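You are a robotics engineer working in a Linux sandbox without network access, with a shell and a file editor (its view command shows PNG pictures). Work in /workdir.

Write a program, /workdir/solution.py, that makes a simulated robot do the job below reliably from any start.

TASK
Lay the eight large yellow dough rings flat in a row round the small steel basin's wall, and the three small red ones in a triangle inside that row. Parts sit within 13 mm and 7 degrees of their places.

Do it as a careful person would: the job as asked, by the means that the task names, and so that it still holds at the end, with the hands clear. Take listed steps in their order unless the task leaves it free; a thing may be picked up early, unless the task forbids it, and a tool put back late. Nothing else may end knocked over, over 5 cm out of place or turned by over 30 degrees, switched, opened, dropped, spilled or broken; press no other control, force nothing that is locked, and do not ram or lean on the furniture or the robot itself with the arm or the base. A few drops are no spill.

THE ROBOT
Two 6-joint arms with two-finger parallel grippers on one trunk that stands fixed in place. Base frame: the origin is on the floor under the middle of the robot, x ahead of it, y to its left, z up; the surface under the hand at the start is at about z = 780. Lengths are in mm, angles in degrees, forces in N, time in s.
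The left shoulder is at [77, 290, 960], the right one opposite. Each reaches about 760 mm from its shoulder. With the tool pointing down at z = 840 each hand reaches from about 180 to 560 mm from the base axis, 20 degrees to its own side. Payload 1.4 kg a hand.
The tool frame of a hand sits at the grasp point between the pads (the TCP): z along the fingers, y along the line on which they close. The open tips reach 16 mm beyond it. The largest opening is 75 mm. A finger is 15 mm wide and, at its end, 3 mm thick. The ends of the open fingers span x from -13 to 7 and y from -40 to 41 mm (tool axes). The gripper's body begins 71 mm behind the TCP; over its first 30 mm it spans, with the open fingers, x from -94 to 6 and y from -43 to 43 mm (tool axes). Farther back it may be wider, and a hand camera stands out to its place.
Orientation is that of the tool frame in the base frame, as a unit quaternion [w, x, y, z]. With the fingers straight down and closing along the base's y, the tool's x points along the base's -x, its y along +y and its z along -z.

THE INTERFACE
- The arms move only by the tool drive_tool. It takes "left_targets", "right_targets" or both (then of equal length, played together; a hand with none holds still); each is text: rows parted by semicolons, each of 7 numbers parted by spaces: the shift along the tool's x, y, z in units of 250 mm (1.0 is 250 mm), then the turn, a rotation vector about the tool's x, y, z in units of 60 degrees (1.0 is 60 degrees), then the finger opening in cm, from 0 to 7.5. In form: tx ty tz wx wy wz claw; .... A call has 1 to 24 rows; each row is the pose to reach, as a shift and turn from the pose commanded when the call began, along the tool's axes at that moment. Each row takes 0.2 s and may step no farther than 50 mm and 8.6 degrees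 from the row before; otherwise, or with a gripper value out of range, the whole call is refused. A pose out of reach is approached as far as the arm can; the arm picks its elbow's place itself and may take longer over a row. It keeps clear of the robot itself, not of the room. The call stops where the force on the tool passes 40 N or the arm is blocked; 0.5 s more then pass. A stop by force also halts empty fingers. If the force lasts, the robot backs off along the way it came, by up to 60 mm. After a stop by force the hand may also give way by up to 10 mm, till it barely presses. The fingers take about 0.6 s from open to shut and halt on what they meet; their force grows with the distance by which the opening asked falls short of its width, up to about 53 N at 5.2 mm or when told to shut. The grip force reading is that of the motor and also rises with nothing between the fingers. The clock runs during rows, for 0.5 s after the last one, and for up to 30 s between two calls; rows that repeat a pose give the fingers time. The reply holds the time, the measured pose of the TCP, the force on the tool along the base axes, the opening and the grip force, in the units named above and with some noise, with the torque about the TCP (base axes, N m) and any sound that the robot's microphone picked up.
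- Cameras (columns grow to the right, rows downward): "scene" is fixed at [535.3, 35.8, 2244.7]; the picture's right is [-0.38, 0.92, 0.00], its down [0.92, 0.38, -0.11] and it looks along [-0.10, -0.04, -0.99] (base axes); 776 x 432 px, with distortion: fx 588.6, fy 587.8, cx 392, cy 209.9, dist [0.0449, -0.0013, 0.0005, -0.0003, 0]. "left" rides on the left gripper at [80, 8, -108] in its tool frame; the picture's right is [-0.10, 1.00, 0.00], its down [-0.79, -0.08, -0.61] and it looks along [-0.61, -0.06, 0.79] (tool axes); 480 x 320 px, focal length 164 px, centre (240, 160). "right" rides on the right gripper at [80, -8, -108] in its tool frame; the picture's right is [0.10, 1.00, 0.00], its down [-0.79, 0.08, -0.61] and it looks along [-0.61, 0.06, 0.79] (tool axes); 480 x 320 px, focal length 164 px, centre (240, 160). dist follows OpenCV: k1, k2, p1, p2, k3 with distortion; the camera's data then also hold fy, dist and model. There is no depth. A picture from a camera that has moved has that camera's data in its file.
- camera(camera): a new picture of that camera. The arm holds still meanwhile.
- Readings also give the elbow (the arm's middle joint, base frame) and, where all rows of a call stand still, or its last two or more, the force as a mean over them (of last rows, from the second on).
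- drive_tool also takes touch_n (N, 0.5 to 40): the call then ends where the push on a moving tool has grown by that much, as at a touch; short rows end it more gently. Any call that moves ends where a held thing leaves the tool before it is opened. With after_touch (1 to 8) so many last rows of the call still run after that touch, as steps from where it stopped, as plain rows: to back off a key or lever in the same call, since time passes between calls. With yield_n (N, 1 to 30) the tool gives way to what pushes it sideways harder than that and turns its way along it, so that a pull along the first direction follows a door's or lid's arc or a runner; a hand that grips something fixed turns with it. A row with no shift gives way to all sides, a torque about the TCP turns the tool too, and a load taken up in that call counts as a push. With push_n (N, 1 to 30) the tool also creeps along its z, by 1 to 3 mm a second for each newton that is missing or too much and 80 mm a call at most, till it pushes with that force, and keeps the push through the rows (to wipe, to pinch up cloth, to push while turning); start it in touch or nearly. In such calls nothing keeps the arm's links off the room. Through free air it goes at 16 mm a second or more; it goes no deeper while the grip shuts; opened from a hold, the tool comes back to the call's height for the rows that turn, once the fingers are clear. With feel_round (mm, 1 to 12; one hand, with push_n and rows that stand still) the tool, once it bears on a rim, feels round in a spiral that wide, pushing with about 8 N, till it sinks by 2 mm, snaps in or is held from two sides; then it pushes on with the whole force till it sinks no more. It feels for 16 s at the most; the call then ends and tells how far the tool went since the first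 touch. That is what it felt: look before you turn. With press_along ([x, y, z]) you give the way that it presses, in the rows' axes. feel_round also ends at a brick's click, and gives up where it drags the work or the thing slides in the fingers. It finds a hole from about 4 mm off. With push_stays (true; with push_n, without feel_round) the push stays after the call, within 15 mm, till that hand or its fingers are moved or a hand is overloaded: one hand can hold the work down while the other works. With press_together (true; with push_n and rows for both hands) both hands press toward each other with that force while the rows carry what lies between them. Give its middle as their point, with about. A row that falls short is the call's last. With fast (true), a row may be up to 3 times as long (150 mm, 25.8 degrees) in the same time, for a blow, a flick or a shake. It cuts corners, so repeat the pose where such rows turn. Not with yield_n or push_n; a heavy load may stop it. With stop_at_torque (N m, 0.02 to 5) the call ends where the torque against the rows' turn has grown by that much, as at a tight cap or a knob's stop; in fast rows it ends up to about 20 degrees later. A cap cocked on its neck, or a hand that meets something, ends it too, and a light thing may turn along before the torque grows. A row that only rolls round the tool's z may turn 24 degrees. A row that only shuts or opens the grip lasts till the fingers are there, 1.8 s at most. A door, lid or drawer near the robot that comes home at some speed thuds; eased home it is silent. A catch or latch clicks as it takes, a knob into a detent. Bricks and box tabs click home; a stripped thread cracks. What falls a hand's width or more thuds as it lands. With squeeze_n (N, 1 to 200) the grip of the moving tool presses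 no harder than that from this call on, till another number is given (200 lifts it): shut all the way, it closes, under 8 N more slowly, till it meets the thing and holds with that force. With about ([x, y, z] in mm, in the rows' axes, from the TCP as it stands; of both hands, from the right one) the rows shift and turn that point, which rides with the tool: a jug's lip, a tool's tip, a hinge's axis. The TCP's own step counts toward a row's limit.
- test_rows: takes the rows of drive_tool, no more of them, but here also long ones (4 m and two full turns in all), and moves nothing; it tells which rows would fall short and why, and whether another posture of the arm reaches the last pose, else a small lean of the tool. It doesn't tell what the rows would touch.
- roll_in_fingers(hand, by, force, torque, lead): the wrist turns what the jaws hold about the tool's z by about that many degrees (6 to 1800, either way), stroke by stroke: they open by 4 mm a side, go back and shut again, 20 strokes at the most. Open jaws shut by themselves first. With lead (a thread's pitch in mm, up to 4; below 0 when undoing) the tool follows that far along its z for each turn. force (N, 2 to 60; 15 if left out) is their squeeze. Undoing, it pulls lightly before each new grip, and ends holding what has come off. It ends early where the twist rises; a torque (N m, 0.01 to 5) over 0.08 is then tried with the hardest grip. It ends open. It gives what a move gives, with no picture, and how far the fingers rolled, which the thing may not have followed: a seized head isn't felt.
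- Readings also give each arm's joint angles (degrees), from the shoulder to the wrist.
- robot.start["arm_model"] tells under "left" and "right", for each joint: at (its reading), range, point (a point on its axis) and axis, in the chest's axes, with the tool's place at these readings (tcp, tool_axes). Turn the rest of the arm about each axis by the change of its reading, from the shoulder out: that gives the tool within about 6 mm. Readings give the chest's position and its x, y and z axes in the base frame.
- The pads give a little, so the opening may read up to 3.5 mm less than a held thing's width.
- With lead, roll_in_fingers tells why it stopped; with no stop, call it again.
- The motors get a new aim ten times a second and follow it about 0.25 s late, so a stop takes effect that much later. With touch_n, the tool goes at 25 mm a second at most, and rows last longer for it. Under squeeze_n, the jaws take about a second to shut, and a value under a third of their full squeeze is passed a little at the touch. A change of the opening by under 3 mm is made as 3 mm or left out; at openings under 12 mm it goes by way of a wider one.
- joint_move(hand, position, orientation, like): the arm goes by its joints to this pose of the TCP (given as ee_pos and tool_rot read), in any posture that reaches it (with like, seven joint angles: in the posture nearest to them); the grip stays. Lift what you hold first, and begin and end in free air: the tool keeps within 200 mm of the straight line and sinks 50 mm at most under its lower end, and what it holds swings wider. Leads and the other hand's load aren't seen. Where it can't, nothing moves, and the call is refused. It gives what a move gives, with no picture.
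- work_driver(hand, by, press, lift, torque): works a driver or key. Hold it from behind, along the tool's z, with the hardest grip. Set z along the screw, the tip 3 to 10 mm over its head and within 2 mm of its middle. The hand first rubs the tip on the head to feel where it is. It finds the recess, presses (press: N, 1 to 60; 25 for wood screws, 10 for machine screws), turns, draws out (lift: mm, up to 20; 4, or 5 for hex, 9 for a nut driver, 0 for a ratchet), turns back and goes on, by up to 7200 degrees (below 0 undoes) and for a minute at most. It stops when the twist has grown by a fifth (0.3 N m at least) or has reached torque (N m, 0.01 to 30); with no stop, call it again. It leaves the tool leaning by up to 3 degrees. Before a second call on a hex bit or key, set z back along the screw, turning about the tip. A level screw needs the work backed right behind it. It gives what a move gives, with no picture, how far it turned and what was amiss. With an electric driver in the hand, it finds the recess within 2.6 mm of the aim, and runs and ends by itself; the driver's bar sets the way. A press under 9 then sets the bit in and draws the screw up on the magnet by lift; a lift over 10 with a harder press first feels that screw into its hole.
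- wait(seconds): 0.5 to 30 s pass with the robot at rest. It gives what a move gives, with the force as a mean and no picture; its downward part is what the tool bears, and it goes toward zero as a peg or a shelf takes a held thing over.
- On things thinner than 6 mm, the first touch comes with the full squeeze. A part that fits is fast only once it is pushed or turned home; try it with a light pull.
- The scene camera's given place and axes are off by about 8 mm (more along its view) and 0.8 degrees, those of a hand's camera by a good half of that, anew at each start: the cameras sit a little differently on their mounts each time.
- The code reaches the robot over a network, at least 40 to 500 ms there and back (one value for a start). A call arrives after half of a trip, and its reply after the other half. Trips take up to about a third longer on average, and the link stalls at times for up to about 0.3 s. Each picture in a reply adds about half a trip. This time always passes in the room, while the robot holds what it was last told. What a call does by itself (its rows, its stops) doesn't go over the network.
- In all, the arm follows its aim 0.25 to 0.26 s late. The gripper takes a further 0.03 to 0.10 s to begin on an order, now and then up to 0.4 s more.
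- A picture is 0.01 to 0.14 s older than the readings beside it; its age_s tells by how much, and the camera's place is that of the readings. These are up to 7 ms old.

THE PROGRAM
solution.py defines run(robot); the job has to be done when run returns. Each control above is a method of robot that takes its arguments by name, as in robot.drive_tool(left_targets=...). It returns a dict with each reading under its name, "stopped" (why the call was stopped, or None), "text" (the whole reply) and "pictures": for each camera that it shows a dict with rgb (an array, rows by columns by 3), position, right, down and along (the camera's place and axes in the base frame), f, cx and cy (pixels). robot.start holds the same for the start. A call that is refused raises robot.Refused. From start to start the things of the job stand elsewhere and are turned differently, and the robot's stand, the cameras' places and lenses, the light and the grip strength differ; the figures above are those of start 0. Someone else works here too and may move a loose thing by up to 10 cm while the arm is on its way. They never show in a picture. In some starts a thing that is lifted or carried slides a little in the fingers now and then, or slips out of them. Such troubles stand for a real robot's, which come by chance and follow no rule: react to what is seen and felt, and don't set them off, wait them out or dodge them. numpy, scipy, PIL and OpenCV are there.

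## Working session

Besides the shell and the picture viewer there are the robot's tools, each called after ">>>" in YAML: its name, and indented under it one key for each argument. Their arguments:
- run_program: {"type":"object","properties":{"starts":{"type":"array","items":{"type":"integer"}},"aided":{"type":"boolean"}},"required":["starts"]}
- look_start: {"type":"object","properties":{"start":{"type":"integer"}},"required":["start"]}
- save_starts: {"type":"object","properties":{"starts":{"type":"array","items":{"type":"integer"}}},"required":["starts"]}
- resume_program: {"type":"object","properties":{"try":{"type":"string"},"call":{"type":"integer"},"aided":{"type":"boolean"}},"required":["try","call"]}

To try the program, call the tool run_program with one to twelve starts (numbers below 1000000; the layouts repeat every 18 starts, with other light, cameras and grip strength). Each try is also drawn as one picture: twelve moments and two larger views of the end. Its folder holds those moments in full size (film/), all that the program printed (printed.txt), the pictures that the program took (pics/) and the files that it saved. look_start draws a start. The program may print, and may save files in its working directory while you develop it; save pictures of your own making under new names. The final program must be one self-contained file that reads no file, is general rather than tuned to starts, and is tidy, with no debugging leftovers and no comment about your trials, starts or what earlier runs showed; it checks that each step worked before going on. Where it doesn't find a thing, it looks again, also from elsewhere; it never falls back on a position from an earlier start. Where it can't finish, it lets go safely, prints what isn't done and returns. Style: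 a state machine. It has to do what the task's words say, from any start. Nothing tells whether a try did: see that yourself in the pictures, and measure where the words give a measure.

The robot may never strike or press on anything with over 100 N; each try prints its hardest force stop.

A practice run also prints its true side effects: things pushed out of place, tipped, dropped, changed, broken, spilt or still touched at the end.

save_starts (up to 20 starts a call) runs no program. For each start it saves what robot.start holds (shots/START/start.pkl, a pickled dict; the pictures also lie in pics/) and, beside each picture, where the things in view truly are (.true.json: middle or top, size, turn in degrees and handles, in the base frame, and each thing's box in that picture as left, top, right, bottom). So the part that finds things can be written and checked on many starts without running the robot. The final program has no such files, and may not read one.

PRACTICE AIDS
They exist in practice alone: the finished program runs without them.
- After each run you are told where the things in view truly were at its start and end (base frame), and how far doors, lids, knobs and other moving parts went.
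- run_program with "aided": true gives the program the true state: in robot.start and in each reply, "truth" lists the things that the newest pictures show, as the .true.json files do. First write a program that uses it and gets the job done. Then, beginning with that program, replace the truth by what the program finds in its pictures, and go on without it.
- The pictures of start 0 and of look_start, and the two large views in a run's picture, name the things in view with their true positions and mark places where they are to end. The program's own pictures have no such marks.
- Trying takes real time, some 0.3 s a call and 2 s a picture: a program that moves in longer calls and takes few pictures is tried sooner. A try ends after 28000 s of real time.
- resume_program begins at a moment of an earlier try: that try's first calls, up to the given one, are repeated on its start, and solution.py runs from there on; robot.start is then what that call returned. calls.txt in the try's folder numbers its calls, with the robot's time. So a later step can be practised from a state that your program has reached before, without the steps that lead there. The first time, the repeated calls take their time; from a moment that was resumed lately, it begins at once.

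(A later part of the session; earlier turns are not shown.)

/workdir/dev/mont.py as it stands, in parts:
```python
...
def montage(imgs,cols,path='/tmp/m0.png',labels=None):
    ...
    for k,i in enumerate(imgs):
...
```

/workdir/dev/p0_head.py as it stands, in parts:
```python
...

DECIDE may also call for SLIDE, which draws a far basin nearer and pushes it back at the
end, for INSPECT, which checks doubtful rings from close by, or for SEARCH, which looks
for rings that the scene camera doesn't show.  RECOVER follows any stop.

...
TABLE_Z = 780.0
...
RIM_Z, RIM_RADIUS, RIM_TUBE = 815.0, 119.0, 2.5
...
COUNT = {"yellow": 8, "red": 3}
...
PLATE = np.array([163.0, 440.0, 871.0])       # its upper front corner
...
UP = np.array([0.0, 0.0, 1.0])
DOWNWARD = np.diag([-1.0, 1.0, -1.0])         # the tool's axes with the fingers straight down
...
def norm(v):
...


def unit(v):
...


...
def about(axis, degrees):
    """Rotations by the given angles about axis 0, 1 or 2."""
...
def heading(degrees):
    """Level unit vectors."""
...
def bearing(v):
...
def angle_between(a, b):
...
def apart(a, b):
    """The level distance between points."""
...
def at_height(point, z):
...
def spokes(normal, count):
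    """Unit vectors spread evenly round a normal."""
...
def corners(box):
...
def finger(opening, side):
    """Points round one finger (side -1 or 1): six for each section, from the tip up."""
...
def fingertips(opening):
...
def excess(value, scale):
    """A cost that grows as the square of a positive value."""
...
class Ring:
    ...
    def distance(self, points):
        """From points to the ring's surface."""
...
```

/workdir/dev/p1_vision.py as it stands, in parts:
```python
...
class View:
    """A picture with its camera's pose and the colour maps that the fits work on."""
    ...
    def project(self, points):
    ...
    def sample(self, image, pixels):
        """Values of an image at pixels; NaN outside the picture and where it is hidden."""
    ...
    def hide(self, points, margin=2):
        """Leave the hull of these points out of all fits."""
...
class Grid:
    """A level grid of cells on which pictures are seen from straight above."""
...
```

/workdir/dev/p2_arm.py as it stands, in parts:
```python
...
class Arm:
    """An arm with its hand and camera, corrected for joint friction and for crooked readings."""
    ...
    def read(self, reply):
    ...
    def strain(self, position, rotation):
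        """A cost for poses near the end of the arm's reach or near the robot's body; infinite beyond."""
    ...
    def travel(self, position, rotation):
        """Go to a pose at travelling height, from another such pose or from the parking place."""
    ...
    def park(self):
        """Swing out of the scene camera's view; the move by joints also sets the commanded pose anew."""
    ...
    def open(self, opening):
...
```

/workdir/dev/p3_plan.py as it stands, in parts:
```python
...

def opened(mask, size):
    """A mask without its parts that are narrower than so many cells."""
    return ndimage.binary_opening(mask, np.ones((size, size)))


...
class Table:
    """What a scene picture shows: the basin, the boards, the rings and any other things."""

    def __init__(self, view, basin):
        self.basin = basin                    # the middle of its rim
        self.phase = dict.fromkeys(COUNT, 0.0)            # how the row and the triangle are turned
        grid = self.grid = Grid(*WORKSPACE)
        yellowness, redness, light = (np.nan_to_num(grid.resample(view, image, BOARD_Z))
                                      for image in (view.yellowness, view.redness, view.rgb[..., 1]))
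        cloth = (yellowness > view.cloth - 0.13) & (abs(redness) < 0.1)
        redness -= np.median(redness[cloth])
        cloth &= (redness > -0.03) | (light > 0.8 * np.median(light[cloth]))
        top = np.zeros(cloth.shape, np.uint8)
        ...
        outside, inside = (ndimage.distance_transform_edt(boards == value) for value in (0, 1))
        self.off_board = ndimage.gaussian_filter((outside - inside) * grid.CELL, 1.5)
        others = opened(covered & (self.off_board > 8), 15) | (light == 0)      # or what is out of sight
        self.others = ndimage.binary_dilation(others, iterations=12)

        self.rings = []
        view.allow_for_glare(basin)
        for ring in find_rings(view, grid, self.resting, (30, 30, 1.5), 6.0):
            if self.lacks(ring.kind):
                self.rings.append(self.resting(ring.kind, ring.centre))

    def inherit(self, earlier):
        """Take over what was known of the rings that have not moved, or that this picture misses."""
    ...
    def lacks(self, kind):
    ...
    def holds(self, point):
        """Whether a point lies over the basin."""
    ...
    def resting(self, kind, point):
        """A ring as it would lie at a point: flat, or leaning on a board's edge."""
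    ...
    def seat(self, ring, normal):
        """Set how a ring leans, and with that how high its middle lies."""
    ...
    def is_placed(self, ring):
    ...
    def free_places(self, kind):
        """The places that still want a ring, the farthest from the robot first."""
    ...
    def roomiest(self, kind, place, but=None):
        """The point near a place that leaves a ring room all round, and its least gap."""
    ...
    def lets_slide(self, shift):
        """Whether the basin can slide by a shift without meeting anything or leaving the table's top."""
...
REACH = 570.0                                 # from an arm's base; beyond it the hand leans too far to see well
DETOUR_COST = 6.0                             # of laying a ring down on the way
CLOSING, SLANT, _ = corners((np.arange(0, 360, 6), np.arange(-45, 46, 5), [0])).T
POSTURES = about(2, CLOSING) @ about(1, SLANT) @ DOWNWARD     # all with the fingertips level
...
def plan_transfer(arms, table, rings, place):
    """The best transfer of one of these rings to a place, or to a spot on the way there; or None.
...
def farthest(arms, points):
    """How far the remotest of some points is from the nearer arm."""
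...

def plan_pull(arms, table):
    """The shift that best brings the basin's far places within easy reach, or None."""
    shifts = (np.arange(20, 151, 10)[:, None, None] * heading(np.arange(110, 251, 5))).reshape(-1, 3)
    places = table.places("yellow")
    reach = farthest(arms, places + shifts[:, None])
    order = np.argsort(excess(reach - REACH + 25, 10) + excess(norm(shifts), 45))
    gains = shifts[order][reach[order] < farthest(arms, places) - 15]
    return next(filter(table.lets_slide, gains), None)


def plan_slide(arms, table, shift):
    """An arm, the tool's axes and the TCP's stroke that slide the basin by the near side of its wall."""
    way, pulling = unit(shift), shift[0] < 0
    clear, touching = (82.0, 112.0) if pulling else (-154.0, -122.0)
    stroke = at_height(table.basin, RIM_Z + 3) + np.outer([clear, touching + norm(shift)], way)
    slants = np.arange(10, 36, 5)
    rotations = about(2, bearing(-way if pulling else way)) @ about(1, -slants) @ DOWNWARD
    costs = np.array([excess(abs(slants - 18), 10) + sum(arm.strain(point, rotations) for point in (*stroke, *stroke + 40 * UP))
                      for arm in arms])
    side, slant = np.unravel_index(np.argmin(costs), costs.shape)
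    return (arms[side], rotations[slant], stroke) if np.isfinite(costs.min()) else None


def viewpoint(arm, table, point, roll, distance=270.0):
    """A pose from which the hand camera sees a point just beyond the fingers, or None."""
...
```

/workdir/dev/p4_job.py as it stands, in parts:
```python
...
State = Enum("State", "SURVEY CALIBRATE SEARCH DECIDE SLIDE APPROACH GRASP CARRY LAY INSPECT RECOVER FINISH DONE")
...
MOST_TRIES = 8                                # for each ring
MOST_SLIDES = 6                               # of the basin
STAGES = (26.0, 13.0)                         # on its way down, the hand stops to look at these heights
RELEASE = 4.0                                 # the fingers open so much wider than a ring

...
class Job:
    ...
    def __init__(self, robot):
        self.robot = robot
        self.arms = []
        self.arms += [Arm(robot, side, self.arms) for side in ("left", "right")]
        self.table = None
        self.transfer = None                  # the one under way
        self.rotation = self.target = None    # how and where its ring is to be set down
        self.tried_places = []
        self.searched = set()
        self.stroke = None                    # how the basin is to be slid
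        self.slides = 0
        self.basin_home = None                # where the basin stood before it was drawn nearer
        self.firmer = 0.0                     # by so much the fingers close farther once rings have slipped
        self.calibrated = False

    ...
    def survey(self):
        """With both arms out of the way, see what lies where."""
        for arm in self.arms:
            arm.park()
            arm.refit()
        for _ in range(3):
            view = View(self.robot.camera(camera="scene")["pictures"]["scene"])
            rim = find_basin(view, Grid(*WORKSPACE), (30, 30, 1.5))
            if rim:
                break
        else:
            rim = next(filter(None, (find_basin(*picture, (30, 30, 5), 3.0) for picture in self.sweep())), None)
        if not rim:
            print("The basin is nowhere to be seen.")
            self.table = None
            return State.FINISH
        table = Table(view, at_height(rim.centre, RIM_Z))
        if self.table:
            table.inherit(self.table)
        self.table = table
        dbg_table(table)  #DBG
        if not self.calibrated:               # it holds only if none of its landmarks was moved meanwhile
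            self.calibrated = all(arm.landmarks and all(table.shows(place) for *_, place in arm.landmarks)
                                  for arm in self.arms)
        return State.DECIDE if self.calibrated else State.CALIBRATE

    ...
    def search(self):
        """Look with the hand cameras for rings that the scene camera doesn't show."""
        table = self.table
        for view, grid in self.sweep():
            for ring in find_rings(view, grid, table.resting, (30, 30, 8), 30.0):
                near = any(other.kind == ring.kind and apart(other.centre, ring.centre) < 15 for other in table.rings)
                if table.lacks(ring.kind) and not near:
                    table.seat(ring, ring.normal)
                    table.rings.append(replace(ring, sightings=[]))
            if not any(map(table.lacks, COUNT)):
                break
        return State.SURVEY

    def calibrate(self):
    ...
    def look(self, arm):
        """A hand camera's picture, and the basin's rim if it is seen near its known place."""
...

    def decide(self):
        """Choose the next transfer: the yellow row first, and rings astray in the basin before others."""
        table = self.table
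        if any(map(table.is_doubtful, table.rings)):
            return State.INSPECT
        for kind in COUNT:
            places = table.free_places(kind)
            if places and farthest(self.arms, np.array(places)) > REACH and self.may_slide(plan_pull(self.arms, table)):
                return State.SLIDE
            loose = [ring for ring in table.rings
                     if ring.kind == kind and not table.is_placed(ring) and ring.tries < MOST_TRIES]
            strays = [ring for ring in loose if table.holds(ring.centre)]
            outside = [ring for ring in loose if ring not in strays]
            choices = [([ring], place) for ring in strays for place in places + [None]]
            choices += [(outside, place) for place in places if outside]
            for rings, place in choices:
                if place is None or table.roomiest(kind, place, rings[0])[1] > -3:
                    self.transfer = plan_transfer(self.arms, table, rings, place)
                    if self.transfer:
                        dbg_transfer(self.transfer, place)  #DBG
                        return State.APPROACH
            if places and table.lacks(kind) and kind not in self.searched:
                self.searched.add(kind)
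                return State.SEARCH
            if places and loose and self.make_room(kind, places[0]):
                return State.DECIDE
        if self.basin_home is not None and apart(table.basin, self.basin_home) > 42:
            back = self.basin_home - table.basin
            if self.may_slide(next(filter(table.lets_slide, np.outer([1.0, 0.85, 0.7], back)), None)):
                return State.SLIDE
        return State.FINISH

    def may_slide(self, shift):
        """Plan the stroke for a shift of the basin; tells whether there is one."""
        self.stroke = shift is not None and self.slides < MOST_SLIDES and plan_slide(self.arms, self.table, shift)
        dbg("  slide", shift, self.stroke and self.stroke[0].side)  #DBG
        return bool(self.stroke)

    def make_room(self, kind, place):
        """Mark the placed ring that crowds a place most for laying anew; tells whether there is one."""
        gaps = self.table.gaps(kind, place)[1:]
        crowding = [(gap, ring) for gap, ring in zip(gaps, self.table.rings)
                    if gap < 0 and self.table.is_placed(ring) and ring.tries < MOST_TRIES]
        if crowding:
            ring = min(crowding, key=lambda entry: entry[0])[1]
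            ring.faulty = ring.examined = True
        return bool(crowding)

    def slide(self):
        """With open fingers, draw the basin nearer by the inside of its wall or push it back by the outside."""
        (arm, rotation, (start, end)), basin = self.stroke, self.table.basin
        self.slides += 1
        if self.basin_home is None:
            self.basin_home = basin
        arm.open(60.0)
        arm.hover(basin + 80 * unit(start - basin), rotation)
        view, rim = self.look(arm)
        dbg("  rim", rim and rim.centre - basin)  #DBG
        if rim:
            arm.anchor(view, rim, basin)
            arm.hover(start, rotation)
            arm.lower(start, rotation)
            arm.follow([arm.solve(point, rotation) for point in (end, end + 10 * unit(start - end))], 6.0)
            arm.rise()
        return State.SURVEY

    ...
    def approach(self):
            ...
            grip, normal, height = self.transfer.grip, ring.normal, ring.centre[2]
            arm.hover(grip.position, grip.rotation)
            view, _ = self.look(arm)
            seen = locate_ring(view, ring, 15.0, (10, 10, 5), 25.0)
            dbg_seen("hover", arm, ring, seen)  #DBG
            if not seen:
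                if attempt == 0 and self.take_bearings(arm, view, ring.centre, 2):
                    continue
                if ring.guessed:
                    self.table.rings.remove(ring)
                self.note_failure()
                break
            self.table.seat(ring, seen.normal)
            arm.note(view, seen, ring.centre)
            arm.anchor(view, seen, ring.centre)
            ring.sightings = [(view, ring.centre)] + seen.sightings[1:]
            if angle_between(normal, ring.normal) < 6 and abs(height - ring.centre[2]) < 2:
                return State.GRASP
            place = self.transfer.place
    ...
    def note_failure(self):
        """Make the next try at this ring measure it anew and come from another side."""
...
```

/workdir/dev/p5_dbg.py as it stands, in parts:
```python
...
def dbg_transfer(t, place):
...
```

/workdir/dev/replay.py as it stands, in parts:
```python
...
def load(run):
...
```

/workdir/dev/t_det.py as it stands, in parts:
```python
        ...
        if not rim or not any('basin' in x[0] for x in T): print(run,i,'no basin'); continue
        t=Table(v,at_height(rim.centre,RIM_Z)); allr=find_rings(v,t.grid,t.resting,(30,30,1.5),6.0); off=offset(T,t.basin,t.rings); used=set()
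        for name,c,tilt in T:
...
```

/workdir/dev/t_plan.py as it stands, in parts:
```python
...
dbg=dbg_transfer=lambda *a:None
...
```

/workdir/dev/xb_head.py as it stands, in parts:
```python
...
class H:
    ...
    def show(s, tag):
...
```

```bash
cd /workdir/dev; cat t_251.py t_reach.py rec.py v_scene.py t_plan.py
```

```text
from replay import *
from mont import *
m,data=load('045_start251'); job=play(m,data); t=job.table
pickle.dump([(a.side,a.offsets,a.shift,a.mount) for a in job.arms],open('/tmp/arms251.pkl','wb'))
for r in t.rings:
    if not t.holds(r.centre):
        print(r.kind,r.centre,r.tilt,m.bearing(r.normal),r.tries,r.examined,m.apart(r.centre,t.basin),m.bearing(r.centre-t.basin))
        for a in job.arms:
            g=m.find_grips(a,t,r,True,r); print(a.side,len(g.cost),g.cost[:3])
pic=[r for n,k,r in data[1] if n=='camera' and k['camera']=='scene'][-1]['pictures']['scene']
montage([crop(pic['rgb'],200,100,600,400,2.5)],1)
from rec import *
import types,json
st=pickle.load(open('/workdir/shots/0/start.pkl','rb')); st.setdefault('stopped',None)
arm=Arm(types.SimpleNamespace(start=st),'right',[]); K=arm.kinematics; print(K.base,K.limits, K.shoulder,K.upper,K.fore,K.link,K.wrist)
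for sl in (0,10,15,20,25,30,35,40,45):
    R=about(2,20)@about(1,-sl)@DOWNWARD; out=[]
    for z in (800,858):
        r=np.arange(300,760,2.); P=K.base+r[:,None]*heading(20)+UP*z; m=K.margins(K.inverse(P,np.broadcast_to(R,(len(r),3,3))))[:,ELBOW]
        out+=[r[m>k].max() for k in (9,15,24,35)]
    print(sl,R[:,2],out)
for s in range(18):
    try: T=json.load(open(f'/workdir/shots/{s}/pics/000_scene.true.json'))['things']
    except Exception: continue
    b=np.array([x for x in T if 'basin' in x['name']][0]['centre']); P=b+75*heading(np.arange(0,360,45.))
    d=np.min([apart(P,np.array([77,y,0])) for y in (290,-290)],0)
    rings=np.array([x['centre'] for x in T if 'dough ring' in x['name']]); dr=np.min([apart(rings,np.array([77,y,0])) for y in (290,-290)],0)
    print(s,b[:2],np.sort(d)[::-1][:5],'rings',dr.min().round(),dr.max().round())
from mont import *
import glob
exec(''.join(open(f).read() for f in ('p0_head.py','p1_vision.py','p2_arm.py','p3_plan.py')))
np.set_printoptions(precision=1,suppress=True,linewidth=190)
def dbg(*a): pass
dbg_held=dbg
def looks(runs,pred=lambda l:True):
    for run in runs:
        rec=pickle.load(open('/tmp/rec_%s.pkl'%run,'rb')); st,log=pickle.load(open('/workdir/runs/%s/log.pkl'%run,'rb'))
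        k,c=rec['off']
        for l in rec['looks']:
            if not pred(l): continue
            r=log[l['call']][2]; T=r.get('truth'); T=T.get('things',T) if isinstance(T,dict) else T
            def off(p): z=k*complex(p[0],p[1])+c; return np.array([z.real,z.imag,p[2]])
            l.update(run=run,pic=r['pictures'][l['side']],truth=[(x['name'],np.array(x['centre']),off(x['centre']),x.get('tilt'),x) for x in T or [] if 'centre' in x and ('dough ring' in x['name'] or 'small steel basin' in x['name'])],squeeze=log[l['call']-1][2].get(l['side']+'_gripper_force'),start=st)
            l['R']=l['axes']@l['mount_axes'].T; l['p']=l['position']-l['R']@l['mount']
            yield l
def view_of(l,hide=True):
    v=View(l['pic']); v.position,v.axes=l['position'].copy(),l['axes'].copy(); w=l['width']
    parts=[corners(((-30,9),np.array([-1,1])*max(48,w/2+28),(-100,-66)))]
    for side in (-1,1): parts+=[finger(w,side)[:11],finger(w,side)[10:]]
    if hide:
        for part in parts: v.hide(l['p']+part@l['R'].T)
    return v
def draw(im,v,pts,col,S,o=(0,0)):
    for p in v.project(pts):
        if np.isfinite(p).all() and abs(p).max()<5000: cv2.circle(im,(int((p[0]+.5-o[0])*S),int((p[1]+.5-o[1])*S)),1,col,-1)
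RUNS=sorted(f[9:-4] for f in glob.glob('/tmp/rec_*.pkl'))
"""v_scene.py RUN x y [call]: the scene picture round a point with its colour maps"""
from rec import *
run=sys.argv[1]; x,y=map(float,sys.argv[2:4])
st,log=pickle.load(open('/workdir/runs/%s/log.pkl'%run,'rb'))
calls=[i for i,(n,k,r) in enumerate(log) if n=='camera' and k['camera']=='scene']
ims=[]
for c in ([int(a) for a in sys.argv[4:]] or [calls[0],calls[-1]]):
    pic=log[c][2]['pictures']['scene']; v=View(pic); u,w=np.int32(v.project(np.array([x,y,790.])))
    win=np.s_[max(w-40,0):w+40,max(u-40,0):u+40]
    for im in (pic['rgb'],np.uint8(255*np.dstack([v.maps['red'],v.maps['yellow'],v.maps['steel']])),np.uint8(255*np.clip(np.dstack([v.redness]*3)/0.6,0,1))):
        ims.append(cv2.resize(im[win],None,fx=5,fy=5,interpolation=cv2.INTER_NEAREST))
montage(ims,3)
from mont import *
import json,time,types
exec(''.join(open(f).read() for f in ('p0_head.py','p1_vision.py','p2_arm.py','p3_plan.py','p4_job.py','p5_dbg.py')))
np.set_printoptions(precision=0,suppress=True,linewidth=170)
dbg=dbg_transfer=lambda *a:None
for s in map(int,sys.argv[1:]):
    P=pickle.load(open('parked.pkl','rb'))
    if s in P: _,st,r=P[s]; T=r['truth']; T=T.get('things',T) if isinstance(T,dict) else T; pic=r['pictures']['scene']
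    else: st=pickle.load(open(f'/workdir/shots/{s}/start.pkl','rb'));T=json.load(open(f'/workdir/shots/{s}/pics/000_scene.true.json'))['things']; pic=st['pictures']['scene']
    st.setdefault('stopped',None)
    job=Job(types.SimpleNamespace(start=st))
    v=View(pic);b=find_basin(v,Grid(*WORKSPACE),(30,30,1.5)).centre;t=job.table=Table(v,at_height(b,RIM_Z))
    off=at_height(b-[x for x in T if 'small steel basin' in x['name']][0]['centre'],0)
    for a in job.arms: a.shift=off.copy()
    for x in T:
        if 'dough ring' in x['name'] and apart(np.array([r.centre for r in t.rings]),np.array(x['centre'])+off).min()>25:
            t.rings.append(t.resting('red' if 'red' in x['name'] else 'yellow',np.array(x['centre'])+off))
    out=[];t0=time.time()
    for k in range(30):
        state=job.decide()
        if state is State.SLIDE:
            a,R,(p0,p1)=job.stroke; job.slides+=1; sh=unit(p1-p0)*(norm(p1-p0)-31); out.append("SLIDE%s%s"%(a.side[0],sh[:2]))
            if job.basin_home is None: job.basin_home=t.basin.copy()
            for r in t.rings:
                if t.holds(r.centre): r.centre=r.centre+sh
            t.basin=t.basin+sh; continue
        if state is not State.APPROACH: break
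        tr=job.transfer;arm=tr.arm;tr.ring.tries+=1
        arm.held=tr.ring.in_tool(tr.grip.position,tr.grip.rotation);t.rings.remove(tr.ring);arm.opening=GRIP[tr.ring.kind]
        R=plan_drop(arm,t,tr.place)
        sl=arm.held.carried(np.zeros(3),R).tilt if R is not None else -1
        final=apart(t.places(tr.ring.kind),tr.place).min()<1
        out.append('%s%s%.0f%s%s'%(arm.side[0].upper() if final else arm.side[0],'' if final else ('b' if t.holds(tr.place) else 'w'),tr.cost,'' if sl<12 and sl>=0 else '(s%d)'%sl,'[%.0f,%.0f]'%_clear(arm,t,tr.place,R) if R is not None and min(_clear(arm,t,tr.place,R))<4 else ''))
        t.rings.append(Ring(tr.ring.kind,tr.place,tries=tr.ring.tries));arm.held=None
    vp=[viewpoint(a,t,t.basin,0) is not None for a in job.arms]
    print(s,b[:2]-off[:2],'edge %.0f'%(t.grid.xy[:,int((b[1]+740)/2)][t.top[:,int((b[1]+740)/2)]][:,0].min()-off[0]),'placed',sum(map(t.is_placed,t.rings)),'%.0fs'%(time.time()-t0),vp,' '.join(out),flush=True)
```

```bash
cd /workdir/dev; python - <<'E'
import pickle,numpy as np
np.set_printoptions(precision=0,suppress=True)
R=pickle.load(open('/tmp/det0.pkl','rb'))+pickle.load(open('/tmp/det1.pkl','rb'))
from collections import defaultdict
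D=defaultdict(list)
for r in R:
    if r[3]=='FALSE': D[(r[0],r[2])].append((r[1],round(float(r[5]),2),r[6][:2].round()))
for k,v in sorted(D.items()): print(k,len(v),v[:3])
print([ (r[0],r[1],r[2],r[3],r[6].round()) for r in R if r[5]==0 and r[3]!='FALSE'])
print([ (r[0],r[1],r[2],r[3],r[6].round()) for r in R if r[5]<0 and r[3]!='FALSE' and not r[0].startswith('shot')])
E
cat v_det.py
```

```text
('042_start1', 'red') 24 [(179, 0.0, array([710., 681.])), (335, 0.0, array([708., 681.])), (425, 0.0, array([708., 683.]))]
('042_start13', 'red') 1 [(508, 0.68, array([368., -17.]))]
('042_start15', 'yellow') 1 [(262, 0.51, array([433., 675.]))]
('042_start3', 'red') 1 [(521, 0.0, array([557., 582.]))]
('042_start4', 'red') 15 [(250, 0.0, array([512., 609.])), (400, 0.0, array([513., 610.])), (524, 0.0, array([513., 609.]))]
('043_start1', 'red') 10 [(167, 0.0, array([707., 681.])), (340, 0.0, array([707., 682.])), (496, 0.0, array([708., 680.]))]
('043_start4', 'red') 3 [(147, 0.0, array([514., 608.])), (333, 0.0, array([514., 609.])), (242, 0.0, array([515., 608.]))]
('044_start217', 'red') 3 [(102, 0.0, array([792., 342.])), (596, 0.69, array([636., -71.])), (63, 0.51, array([ 556., -470.]))]
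('044_start218', 'red') 1 [(623, 0.68, array([ 548., -140.]))]
('044_start222', 'red') 1 [(446, 0.63, array([363., -43.]))]
('044_start224', 'red') 5 [(185, 0.0, array([707., 311.])), (185, 0.0, array([723., 259.])), (528, 0.0, array([707., 311.]))]
('044_start227', 'red') 3 [(295, 0.0, array([670., 680.])), (446, 0.0, array([670., 680.])), (359, 0.0, array([668., 680.]))]
('044_start228', 'red') 1 [(581, 0.64, array([ 521., -165.]))]
('045_start237', 'red') 2 [(114, 0.0, array([550., 588.])), (4, 0.0, array([550., 588.]))]
('045_start238', 'red') 5 [(54, 0.0, array([524., 540.])), (236, 0.0, array([524., 540.])), (398, 0.0, array([524., 540.]))]
('045_start240', 'red') 1 [(494, 0.6, array([384., -38.]))]
('045_start244', 'red') 1 [(140, 0.0, array([677., 586.]))]
('045_start247', 'red') 1 [(495, 0.59, array([381.,   5.]))]
('045_start250', 'yellow') 1 [(405, 0.51, array([625., 583.]))]
('045_start251', 'red') 7 [(4, 0.0, array([510., 606.])), (178, 0.0, array([507., 607.])), (306, 0.0, array([508., 608.]))]
('045_start255', 'red') 6 [(112, 0.0, array([592., 602.])), (457, 0.0, array([592., 603.])), (4, 0.0, array([591., 603.]))]
('045_start255', 'yellow') 2 [(4, 0.0, array([287., 101.])), (4, 0.0, array([485., 383.]))]
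('shot273', 'yellow') 1 [(0, 0.0, array([286.,  86.]))]
('shot327', 'red') 1 [(0, 0.0, array([572., 586.]))]
('shot363', 'red') 1 [(0, 0.0, array([561., 582.]))]
('shot381', 'red') 1 [(0, 0.0, array([557., 576.]))]
('shot399', 'red') 1 [(0, 0.0, array([648., 249.]))]
('shot435', 'red') 1 [(0, 0.0, array([642., 257.]))]
('shot525', 'red') 1 [(0, 0.0, array([586., 599.]))]
[('042_start2', 163, 'red', 'lean', array([ 486., -545.,  793.])), ('042_start2', 499, 'red', 'lean', array([ 484., -546.,  793.])), ('042_start2', 652, 'red', 'lean', array([ 484., -547.,  793.])), ('042_start2', 107, 'red', 'lean', array([ 486., -545.,  793.])), ('042_start2', 254, 'red', 'lean', array([ 486., -546.,  793.])), ('042_start2', 431, 'red', 'lean', array([ 484., -546.,  793.])), ('042_start2', 585, 'red', 'lean', array([ 484., -547.,  793.])), ('042_start2', 744, 'red', 'lean', array([ 484., -547.,  793.]))]
[('042_start1', 335, 'yellow', 'basin', array([554.,  28., 789.])), ('042_start1', 425, 'yellow', 'basin', array([556.,  28., 789.])), ('042_start1', 425, 'yellow', 'basin', array([532.,  23., 821.])), ('042_start1', 425, 'yellow', 'basin', array([541.,  25., 800.])), ('042_start1', 579, 'yellow', 'basin', array([558.,  31., 789.])), ('042_start1', 633, 'yellow', 'basin', array([558.,  31., 789.])), ('042_start1', 687, 'yellow', 'basin', array([558.,  31., 789.])), ('042_start1', 749, 'yellow', 'basin', array([558.,  31., 789.])), ('042_start1', 815, 'yellow', 'basin', array([558.,  31., 789.])), ('042_start2', 341, 'red', 'board', array([ 433., -345.,  797.])), ('042_start1', 398, 'yellow', 'basin', array([556.,  28., 789.])), ('042_start1', 398, 'yellow', 'basin', array([532.,  23., 821.])), ('042_start1', 398, 'yellow', 'basin', array([541.,  25., 800.])), ('042_start1', 510, 'yellow',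 'basin', array([556.,  28., 789.])), ('042_start1', 510, 'yellow', 'basin', array([532.,  23., 821.])), ('042_start1', 510, 'yellow', 'basin', array([540.,  25., 800.])), ('042_start1', 606, 'yellow', 'basin', array([558.,  31., 789.])), ('042_start1', 660, 'yellow', 'basin', array([558.,  31., 789.])), ('042_start1', 716, 'yellow', 'basin', array([558.,  31., 789.])), ('042_start1', 780, 'yellow', 'basin', array([558.,  31., 789.])), ('042_start1', 848, 'yellow', 'basin', array([558.,  31., 789.])), ('042_start2', 254, 'red', 'board', array([ 471., -340.,  797.]))]
from t_det import *
R=pickle.load(open('/tmp/det0.pkl','rb'))+pickle.load(open('/tmp/det1.pkl','rb'))
S={(s[0],s[1]):s for s in scenes(1)}; seen=set(); ims=[]; lab=[]
for run,i,kind,w,e,q,c in R:
    if (q<0 or w=='FALSE') and (run,kind,w) not in seen:
        seen.add((run,kind,w)); pic=S[run,i][2]; v=View(pic); u,y=np.int32(v.project(c))
        pad=lambda im: np.pad(im,((30,30),(30,30),(0,0)))[y+6:y+54,u+6:u+54]
        im=np.hstack([pad(pic['rgb']),pad(np.uint8(255*np.dstack([v.maps['red'],v.maps['yellow'],0*v.maps['steel']])))])
        ims.append(cv2.resize(im,None,fx=3,fy=3,interpolation=cv2.INTER_CUBIC)); lab.append('%s %s %s %.2f'%(run.replace('start',''),kind[0],w,q))
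montage(ims,5,labels=lab)
```

```bash
cd /workdir/dev; export OMP_NUM_THREADS=1; python t_reach.py; cat > t_cover.py <<'E'
from rec import *
import types,json
st=pickle.load(open('/workdir/shots/0/start.pkl','rb')); st.setdefault('stopped',None)
arms=[Arm(types.SimpleNamespace(start=st),s,[]) for s in ('left','right')]
G=Grid((140,-700),(800,700)); xy=G.xy[::5,::5]; P=np.dstack([xy,np.full(xy.shape[:2],795.)])
ims=[]
PTS=eval(sys.argv[1])
for roll in (0,60,-60):
    cov=np.zeros(P.shape[:2])
    for arm in arms:
        inward=-np.sign(arm.kinematics.base[1])
        for az,rad in PTS:
            point=at_height(arm.kinematics.base+rad*heading(inward*az),TABLE_Z)
            pose=viewpoint(arm,None,point,roll*inward)
            if not pose: print('none',roll,arm.side,az,rad); continue
            p,R=pose; v=View(st['pictures'][arm.side]); v.position,v.axes=p+R@arm.mount,R@arm.mount_axes
            v.maps={'a':np.ones((320,480),np.float32)}
            parts=[corners(((-30,9),np.array([-1,1])*max(48,75/2+28),(-100,-66)))]
            for side in (-1,1): parts+=[finger(75,side)[:11],finger(75,side)[10:]]
            for part in parts: v.hide(p+part@R.T)
            pts=P[:,:,None]+22*spokes(UP,8); ok=np.isfinite(v.sample(v.maps['a'],v.project(pts))).mean(-1)>0.7
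            d=v.position-P; ok&=(norm(d)<400)&(angle_between(unit(d),UP)<55)&(abs(P-point)[...,:2].max(-1)<235)
            rays=d/d[...,2:]; ok&=~((P+rays*(PLATE[2]-795))[...,0]<PLATE[0])
            cov+=ok
    im=np.uint8(np.dstack([np.where(cov==0,200,0),np.clip(cov*70,0,255),0*cov])); 
    for x in range(200,800,100): im[(x-140)//10,::3]=255
    for y in range(-600,700,200): im[::3,(y+700)//10]=255
    ims.append(cv2.resize(im,None,fx=4,fy=4,interpolation=cv2.INTER_NEAREST))
montage(ims,2)
E
python t_cover.py "((50,300),(35,430),(30,570),(0,550),(0,380),(5,240),(-35,330))"
```

```text
[  60.1 -300.     0. ] [[-148.   -88.    20.8  -88.     2.  -118. ]
 [ 173.   118.   175.    88.   178.   118. ]] (960+19.96246489414199j) 263.99375001191703 252.30898214496548 (-74.02544551721219-0.009960910187764077j) [ -44.     0.  -166.3]
0 [ 0.  0. -1.] [np.float64(480.0), np.float64(476.0), np.float64(466.0), np.float64(450.0), np.float64(468.0), np.float64(462.0), np.float64(452.0), np.float64(436.0)]
10 [ 0.2  0.1 -1. ] [np.float64(522.0), np.float64(518.0), np.float64(508.0), np.float64(492.0), np.float64(508.0), np.float64(504.0), np.float64(494.0), np.float64(478.0)]
15 [ 0.2  0.1 -1. ] [np.float64(544.0), np.float64(538.0), np.float64(530.0), np.float64(514.0), np.float64(530.0), np.float64(526.0), np.float64(516.0), np.float64(500.0)]
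20 [ 0.3  0.1 -0.9] [np.float64(564.0), np.float64(560.0), np.float64(550.0), np.float64(534.0), np.float64(552.0), np.float64(548.0), np.float64(538.0), np.float64(522.0)]
25 [ 0.4  0.1 -0.9] [np.float64(586.0), np.float64(582.0), np.float64(572.0), np.float64(556.0), np.float64(574.0), np.float64(570.0), np.float64(560.0), np.float64(544.0)]
30 [ 0.5  0.2 -0.9] [np.float64(608.0), np.float64(602.0), np.float64(594.0), np.float64(578.0), np.float64(596.0), np.float64(592.0), np.float64(582.0), np.float64(566.0)]
35 [ 0.5  0.2 -0.8] [np.float64(628.0), np.float64(624.0), np.float64(614.0), np.float64(598.0), np.float64(618.0), np.float64(614.0), np.float64(604.0), np.float64(588.0)]
40 [ 0.6  0.2 -0.8] [np.float64(648.0), np.float64(644.0), np.float64(634.0), np.float64(618.0), np.float64(638.0), np.float64(634.0), np.float64(624.0), np.float64(608.0)]
45 [ 0.7  0.2 -0.7] [np.float64(668.0), np.float64(662.0), np.float64(654.0), np.float64(638.0), np.float64(660.0), np.float64(654.0), np.float64(646.0), np.float64(630.0)]
0 [ 547. -106.] [575.2 574.2 539.2 536.6 482.5] rings 266.0 431.0
1 [638. -56.] [677.8 677.7 640.1 623.  583.5] rings 400.0 517.0
2 [ 559. -148.] [574.8 569.5 542.4 528.6 486.6] rings 308.0 512.0
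3 [ 439. -159.] [456.2 454.  422.3 416.5 366.3] rings 228.0 435.0
4 [ 390. -143.] [417.1 414.9 383.7 377.9 328. ] rings 165.0 395.0
5 [455. -65.] [512.9 505.8 470.4 464.1 427.7] rings 317.0 469.0
6 [376. -44.] [450.4 447.7 401.5 395.6 373.4] rings 197.0 353.0
7 [ 466. -108.] [500.6 498.4 466.2 460.5 410. ] rings 210.0 420.0
8 [ 565. -131.] [585.  581.1 551.3 541.2 495.2] rings 315.0 507.0
9 [ 552. -143.] [569.3 564.7 536.3 524.3 480.4] rings 391.0 549.0
10 [ 501. -150.] [518.3 514.6 484.9 475.4 429. ] rings 345.0 518.0
11 [492. -59.] [547.5 541.7 500.7 497.3 460.1] rings 339.0 484.0
12 [ 577. -163.] [588.9 581.6 558.  539.3 502.7] rings 395.0 541.0
13 [398.  -1.] [490.2 443.3 442.2 386.9 385.8] rings 234.0 398.0
14 [449. -52.] [514.  506.4 463.5 457.9 430.4] rings 252.0 416.0
15 [ 497. -150.] [514.4 510.9 481.  471.8 425. ] rings 285.0 460.0
16 [ 460. -150.] [478.9 476.9 444.6 439.2 388.5] rings 264.0 501.0
17 [ 360. -150.] [387.5 384.4 355.4 347.1 300.2] rings 183.0 408.0
```

View /tmp/m0.png

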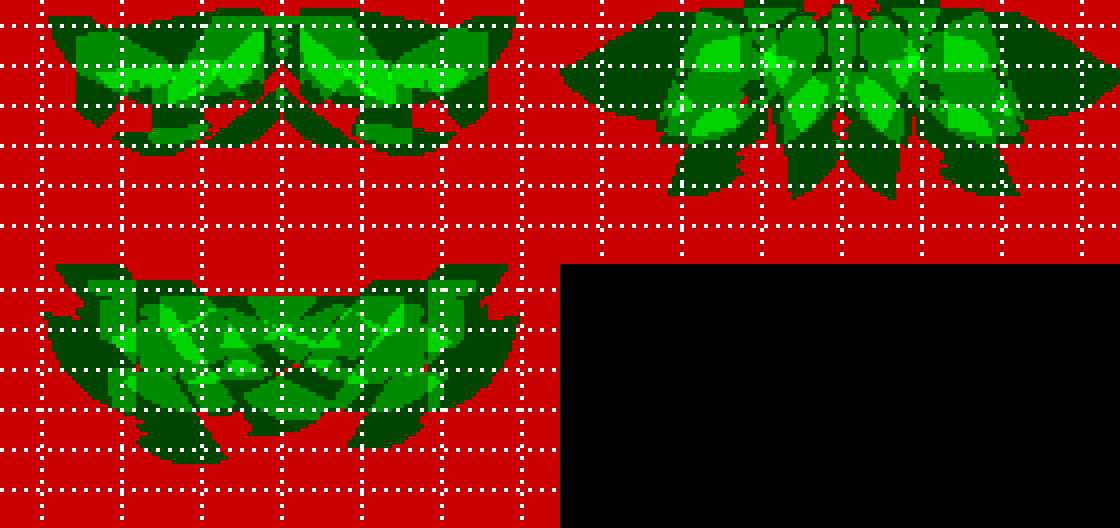

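```bash
cd /workdir/dev; mkdir -p old/od6; cp p[0-5]*.py old/od6/; python - <<'E'
import re
def sub(f,a,b):
    s=open(f).read(); assert s.count(a)==1,(f,a,s.count(a)); open(f,'w').write(s.replace(a,b))

# --- phantoms
sub('p3_plan.py','''    def __init__(self, view, basin):
        self.basin = basin  ''','''    def __init__(self, view, basin, doubted):
        self.basin = basin  ''')
sub('p3_plan.py','''            if self.lacks(ring.kind):
                self.rings.append(self.resting(ring.kind, ring.centre))

    def inherit''','''            believed = ring.quality > SURE or all(apart(ring.centre, point) > 15 for point in doubted)
            if believed and self.lacks(ring.kind):
                self.rings.append(self.resting(ring.kind, ring.centre))

    def inherit''')
sub('p3_plan.py','''def opened(mask, size):''','''SURE = 0.72                                   # no look-alike of a ring reaches this quality


def opened(mask, size):''')

sub('p3_plan.py','''def plan_slide(arms, table, shift):
    """An arm, the tool's axes and the TCP's stroke that slide the basin by the near side of its wall."""
    way, pulling = unit(shift), shift[0] < 0
    clear, touching = (82.0, 112.0) if pulling else (-154.0, -122.0)
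    stroke = at_height(table.basin, RIM_Z + 3) + np.outer([clear, touching + norm(shift)], way)
    slants = np.arange(10, 36, 5)
    rotations = about(2, bearing(-way if pulling else way)) @ about(1, -slants) @ DOWNWARD
    costs = np.array([excess(abs(slants - 18), 10) + sum(arm.strain(point, rotations) for point in (*stroke, *stroke + 40 * UP))
                      for arm in arms])
    side, slant = np.unravel_index(np.argmin(costs), costs.shape)
    return (arms[side], rotations[slant], stroke) if np.isfinite(costs.min()) else None
''','''def shifts_clear_of(arms, table, ring):
    """The shifts of the basin that leave room for the fingers beside a ring, best first."""
    cost = excess(farthest(arms, table.places("yellow") + SHIFTS[:, None]) - REACH, 10) + excess(norm(SHIFTS), 45)
    shifts = SHIFTS[np.argsort(cost)]
    return shifts[(apart(table.basin + shifts, ring.centre) > HEMMED_IN + 5) & (norm(shifts) <= 80)]


def plan_slide(arms, table, shift):
    """An arm, the tool's axes and the TCP's stroke that slide the basin by the inside or the outside of its wall."""
    if not table.lets_slide(shift):
        return None
    way, slants, options = unit(shift), np.arange(10, 36, 5), []
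    for facing, clear, touching in ((-way, 82.0, 112.0), (way, -154.0, -122.0)):
        start, meeting, end = at_height(table.basin, RIM_Z + 3) + np.outer([clear, touching, touching + norm(shift)], way)
        rotations = about(2, bearing(facing)) @ about(1, -slants) @ DOWNWARD
        tips = np.linspace(start, meeting, 8)[:, None] + fingertips(SLIDING_OPENING) @ rotations[2].T
        if any(ring.distance(tips).min() < 4 for ring in table.rings):
            continue
        for arm in arms:
            costs = excess(abs(slants - 18), 10) + sum(arm.strain(point + rise * UP, rotations)
                                                       for point in (start, end) for rise in (0, 40))
            options.append((costs.min(), (arm, rotations[np.argmin(costs)], (start, end))))
    cost, stroke = min(options, key=lambda option: option[0], default=(np.inf, None))
    return stroke if np.isfinite(cost) else None
''')
sub('p3_plan.py','''def plan_pull(arms, table):
    """The shift that best brings the basin's far places within easy reach, or None."""
    shifts = (np.arange(20, 151, 10)[:, None, None] * heading(np.arange(110, 251, 5))).reshape(-1, 3)
    places = table.places("yellow")
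    reach = farthest(arms, places + shifts[:, None])
    order = np.argsort(excess(reach - REACH + 25, 10) + excess(norm(shifts), 45))
    gains = shifts[order][reach[order] < farthest(arms, places) - 15]
    return next(filter(table.lets_slide, gains), None)
''','''def shifts_into_reach(arms, table):
    """The shifts of the basin that bring its far places nearer, best first."""
    places = table.places("yellow")
    reach = farthest(arms, places + SHIFTS[:, None])
    order = np.argsort(excess(reach - REACH + 25, 10) + excess(norm(SHIFTS), 45))
    return SHIFTS[order][reach[order] < farthest(arms, places) - 15]
''')
sub('p3_plan.py','''CLOSING, SLANT, _ =''','''HEMMED_IN = 175.0                             # a ring this near the basin's middle may be hard to get at
SLIDING_OPENING = 60.0
SHIFTS = (np.arange(20, 151, 10)[:, None, None] * heading(np.arange(0, 360, 5))).reshape(-1, 3)       # of the basin
CLOSING, SLANT, _ =''')

f='p4_job.py'
sub(f,'''MOST_SLIDES = 6                               # of the basin
''','''MOST_SLIDES = 6                               # of the basin
MOST_SEARCHES = 3
''')
sub(f,'''        self.searched = set()
''','''        self.searches = 0
        self.doubted = []                     # where a supposed ring was not found, or was of no use
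''')
sub(f,"Table(view, at_height(rim.centre, RIM_Z))","Table(view, at_height(rim.centre, RIM_Z), self.doubted)")
sub(f,'''        for arm in self.arms:
            inward = -np.sign(arm.kinematics.base[1])
            for azimuth, radius in ((35, 380), (30, 560), (0, 540), (0, 350), (-25, 380)):
                point = at_height(arm.kinematics.base + radius * heading(inward * azimuth), TABLE_Z)
                pose = viewpoint(arm, self.table, point, 0.0)
                if pose:
                    arm.travel(*pose)
                    yield arm.look(), Grid(point - 200, point + 200)
            arm.park()
''','''        for roll in np.array([-60, 60]) * (1 - 0.3 * self.searches):
            for arm in self.arms:
                inward = -np.sign(arm.kinematics.base[1])
                for azimuth, radius in ((-35, 330), (5, 240), (0, 380), (0, 550), (30, 570), (35, 430), (50, 300)):
                    point = at_height(arm.kinematics.base + radius * heading(inward * azimuth), TABLE_Z)
                    pose = viewpoint(arm, self.table, point, inward * roll)
                    if pose:
                        arm.travel(*pose)
                        yield arm.look(), Grid(point - 260, point + 260)
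                arm.park()
''')
sub(f,'''                if table.lacks(ring.kind) and not near:
                    table.seat(ring, ring.normal)
                    table.rings.append(replace(ring, sightings=[]))
            if not any(map(table.lacks, COUNT)):
                break
        return State.SURVEY
''','''                dbg("  search", ring.kind, ring.centre, "q %.2f" % ring.quality, "near" * near)  #DBG
                if ring.quality > SURE and table.lacks(ring.kind) and not near:
                    table.seat(ring, ring.normal)
                    table.rings.append(replace(ring, sightings=[]))
            if not any(map(table.lacks, COUNT)):
                break
        self.searches += 1
        return State.SURVEY
''')
s=open(f).read()
a=s.index('    def decide(self):'); b=s.index('    def make_room')
s=s[:a]+'''    def decide(self):
        """Choose what to do next: the yellow row first, then the red triangle, then the basin's way back."""
        table = self.table
        if any(map(table.is_doubtful, table.rings)):
            return State.INSPECT
        unfinished = list(filter(table.free_places, COUNT))
        state = next(filter(None, map(self.next_step, unfinished)), None)
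        if state:
            return state
        if unfinished and self.searches < MOST_SEARCHES:
            for ring in [ring for ring in table.rings if not table.is_placed(ring)]:
                if ring.guessed or not table.holds(ring.centre):
                    self.doubted.append(ring.centre)
                    table.rings.remove(ring)
            return State.SEARCH
        if self.basin_home is not None and apart(table.basin, self.basin_home) > 42:
            if self.may_slide(np.outer([1.0, 0.85, 0.7], self.basin_home - table.basin)):
                return State.SLIDE
        return State.FINISH

    def next_step(self, kind):
        """The state that brings the rings of a kind on, those astray in the basin first; or None."""
        table, places = self.table, self.table.free_places(kind)
        loose = [ring for ring in table.rings
                 if ring.kind == kind and not table.is_placed(ring) and ring.tries < MOST_TRIES]
        strays = [ring for ring in loose if table.holds(ring.centre)]
        outside = [ring for ring in loose if ring not in strays]
        if farthest(self.arms, np.array(places)) > REACH and self.may_slide(shifts_into_reach(self.arms, table)):
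            return State.SLIDE
        if any(self.may_free(ring) for ring in outside if len(ring.failed) > 2):
            return State.SLIDE
        choices = [([ring], place) for ring in strays for place in places + [None]]
        choices += [(outside, place) for place in places if outside]
        for rings, place in choices:
            if place is None or table.roomiest(kind, place, rings[0])[1] > -3:
                self.transfer = plan_transfer(self.arms, table, rings, place)
                if self.transfer:
                    dbg_transfer(self.transfer, place)  #DBG
                    return State.APPROACH
        if any(map(self.may_free, outside)):
            return State.SLIDE
        if table.lacks(kind) and not self.searches:
            return State.SEARCH
        return State.DECIDE if loose and self.make_room(kind, places[0]) else None

    def may_slide(self, shifts):
        """Plan the stroke for the first of these shifts of the basin that can be made; tells whether there is one."""
        strokes = (plan_slide(self.arms, self.table, shift) for shift in shifts if self.slides < MOST_SLIDES)
        self.stroke = next(filter(None, strokes), None)
        dbg("  slide", self.stroke and (self.stroke[0].side, self.stroke[2][0] - self.table.basin, self.stroke[2][1] - self.stroke[2][0]))  #DBG
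        return self.stroke is not None

    def may_free(self, ring):
        """Plan to slide the basin away from a ring that it hems in; tells whether that is to be done."""
        return (apart(ring.centre, self.table.basin) < HEMMED_IN
                and self.may_slide(shifts_clear_of(self.arms, self.table, ring)))

'''+s[b:]
open(f,'w').write(s)
sub(f,'''        """With open fingers, draw the basin nearer by the inside of its wall or push it back by the outside."""''','''        """With open fingers, slide the basin over the table by its wall."""''')
sub(f,"arm.open(60.0)","arm.open(SLIDING_OPENING)")
sub(f,'''                if ring.guessed:
                    self.table.rings.remove(ring)
                self.note_failure()''','''                self.doubted.append(ring.centre)
                if ring.guessed:
                    self.table.rings.remove(ring)
                self.note_failure()''')
sub(f,"# where the basin stood before it was drawn nearer","# where the basin stood before it was first slid")
sub('p0_head.py','''DECIDE may also call for SLIDE, which draws a far basin nearer and pushes it back at the
end, for INSPECT, which checks doubtful rings from close by, or for SEARCH, which looks
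for rings that the scene camera doesn't show.  RECOVER follows any stop.''','''DECIDE may also call for SLIDE, which moves the basin into reach or out of a ring's way
and back again at the end, for INSPECT, which checks doubtful rings from close by, or for
SEARCH, which looks for rings that the scene camera doesn't show.  RECOVER follows any stop.''')
E
sed -i 's/Table(v,at_height(b,RIM_Z))/Table(v,at_height(b,RIM_Z),[])/' t_plan.py; sed -i 's/Table(v,at_height(rim.centre,RIM_Z))/Table(v,at_height(rim.centre,RIM_Z),[])/' t_det.py
export OMP_NUM_THREADS=1; (python t_plan.py 0 1 2 8 9 > /tmp/a.txt 2>&1 & python t_plan.py 12 4 6 17 11 > /tmp/b.txt 2>&1; wait; cat /tmp/a.txt /tmp/b.txt); cat replay.py
```

```text
0 [ 547. -106.] edge 292 placed 11 4s [True, True] SLIDEr[-44. -21.] R2 R5 R5 lw6 R2 L5 lw6 R2 L1 lw11 R4[3,4] R1 R0 R0 SLIDEr[45. 21.]
1 [638. -56.] edge 390 placed 11 4s [True, True] SLIDEr[-144.  -39.] R2 lb10 R4[10,3] lb10 R4 lb7 R0 L2 lb7 R0 L2 L6[15,4] R1 R0 R1 SLIDEr[145.  39.]
2 [ 559. -148.] edge 345 placed 11 5s [True, True] SLIDEr[-44. -21.] R2 R5 R6 lw6 R2 lw7 R3 lw7 R2 L7 lw19(s19) R5[16,3] R1 R0 R6(s15) SLIDEr[45. 21.]
8 [ 565. -131.] edge 349 placed 11 5s [True, True] SLIDEr[-55. -20.] R2 R7 R6 lw7 R3 lw8 R4 lw7 R3 L3 L21[5,3] R1 R0 R2 SLIDEr[56. 21.]
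9 [ 552. -143.] edge 391 placed 11 6s [True, True] SLIDEr[-38. -10.] R3 lw10 R6 lw10 R6 lw8 R4 lw9 R5 lw7 R3 L3 lw14 R5[15,4] R1 R0 R0
12 [ 577. -163.] edge 399 placed 11 6s [True, True] SLIDEr[-57. -15.] R3 R10(s19) lw10 R6 lw8 R4 lw9 R5 lw9 R4 L7 lw13 R6[15,4] R1 R0 R0 SLIDEr[58. 16.]
4 [ 390. -143.] edge 199 placed 11 2s [True, True] R0 R0 R2 R3 L0 R6(s15) L1 L6[16,3] R0 R1 R1
6 [376. -44.] edge 198 placed 11 2s [True, True] L0 L1 L0 L1 L0 L0 L3 L6[2,2] R0 R0 R0
17 [ 360. -150.] edge 192 placed 11 3s [True, True] R0 R1 R1 R3 R4(s14) L0 L1 L5[15,3] R0 R0 R3(s15)
11 [492. -59.] edge 345 placed 11 6s [True, True] R2 lb11 R5[5,3] L9[3,4] lb6 R0 L1 lb6 R0 L0 L5[16,3] R0 R0 R3
"""replay(run) -> module namespace, with a fake robot that feeds the logged replies."""
import pickle,os,sys,numpy as np
class End(BaseException): pass
class Fake:
    class Refused(Exception): pass
    def __init__(s,start,log,upto=10**9): s.start,s.log,s.i,s.upto=start,log,0,upto
    def __getattr__(s,name):
        def call(**kw):
            if s.i>=min(len(s.log),s.upto): raise End()
            n,k,r=s.log[s.i]; assert n==name,(s.i,n,name); s.i+=1; return r
        return call
def load(run):
    d='/workdir/runs/'+run
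    ns={'__name__':'sol'}; import types; m=types.ModuleType('sol'); sys.modules['sol']=m
    exec(open(d+'/solution.py').read(),m.__dict__)
    m._L['f']=open('/dev/null','w'); m.print=lambda *a,**k:None
    return m,pickle.load(open(d+'/log.pkl','rb'))
def play(m,data,upto=10**9):
    fake=Fake(*data,upto); m.fake=fake
    job=m._L['job']=(m._Faulty if getattr(m,'INJECT',0) else m.Job)(m._Spy(fake))
    try: job.run()
    except (End, KeyError): pass
    return job
```

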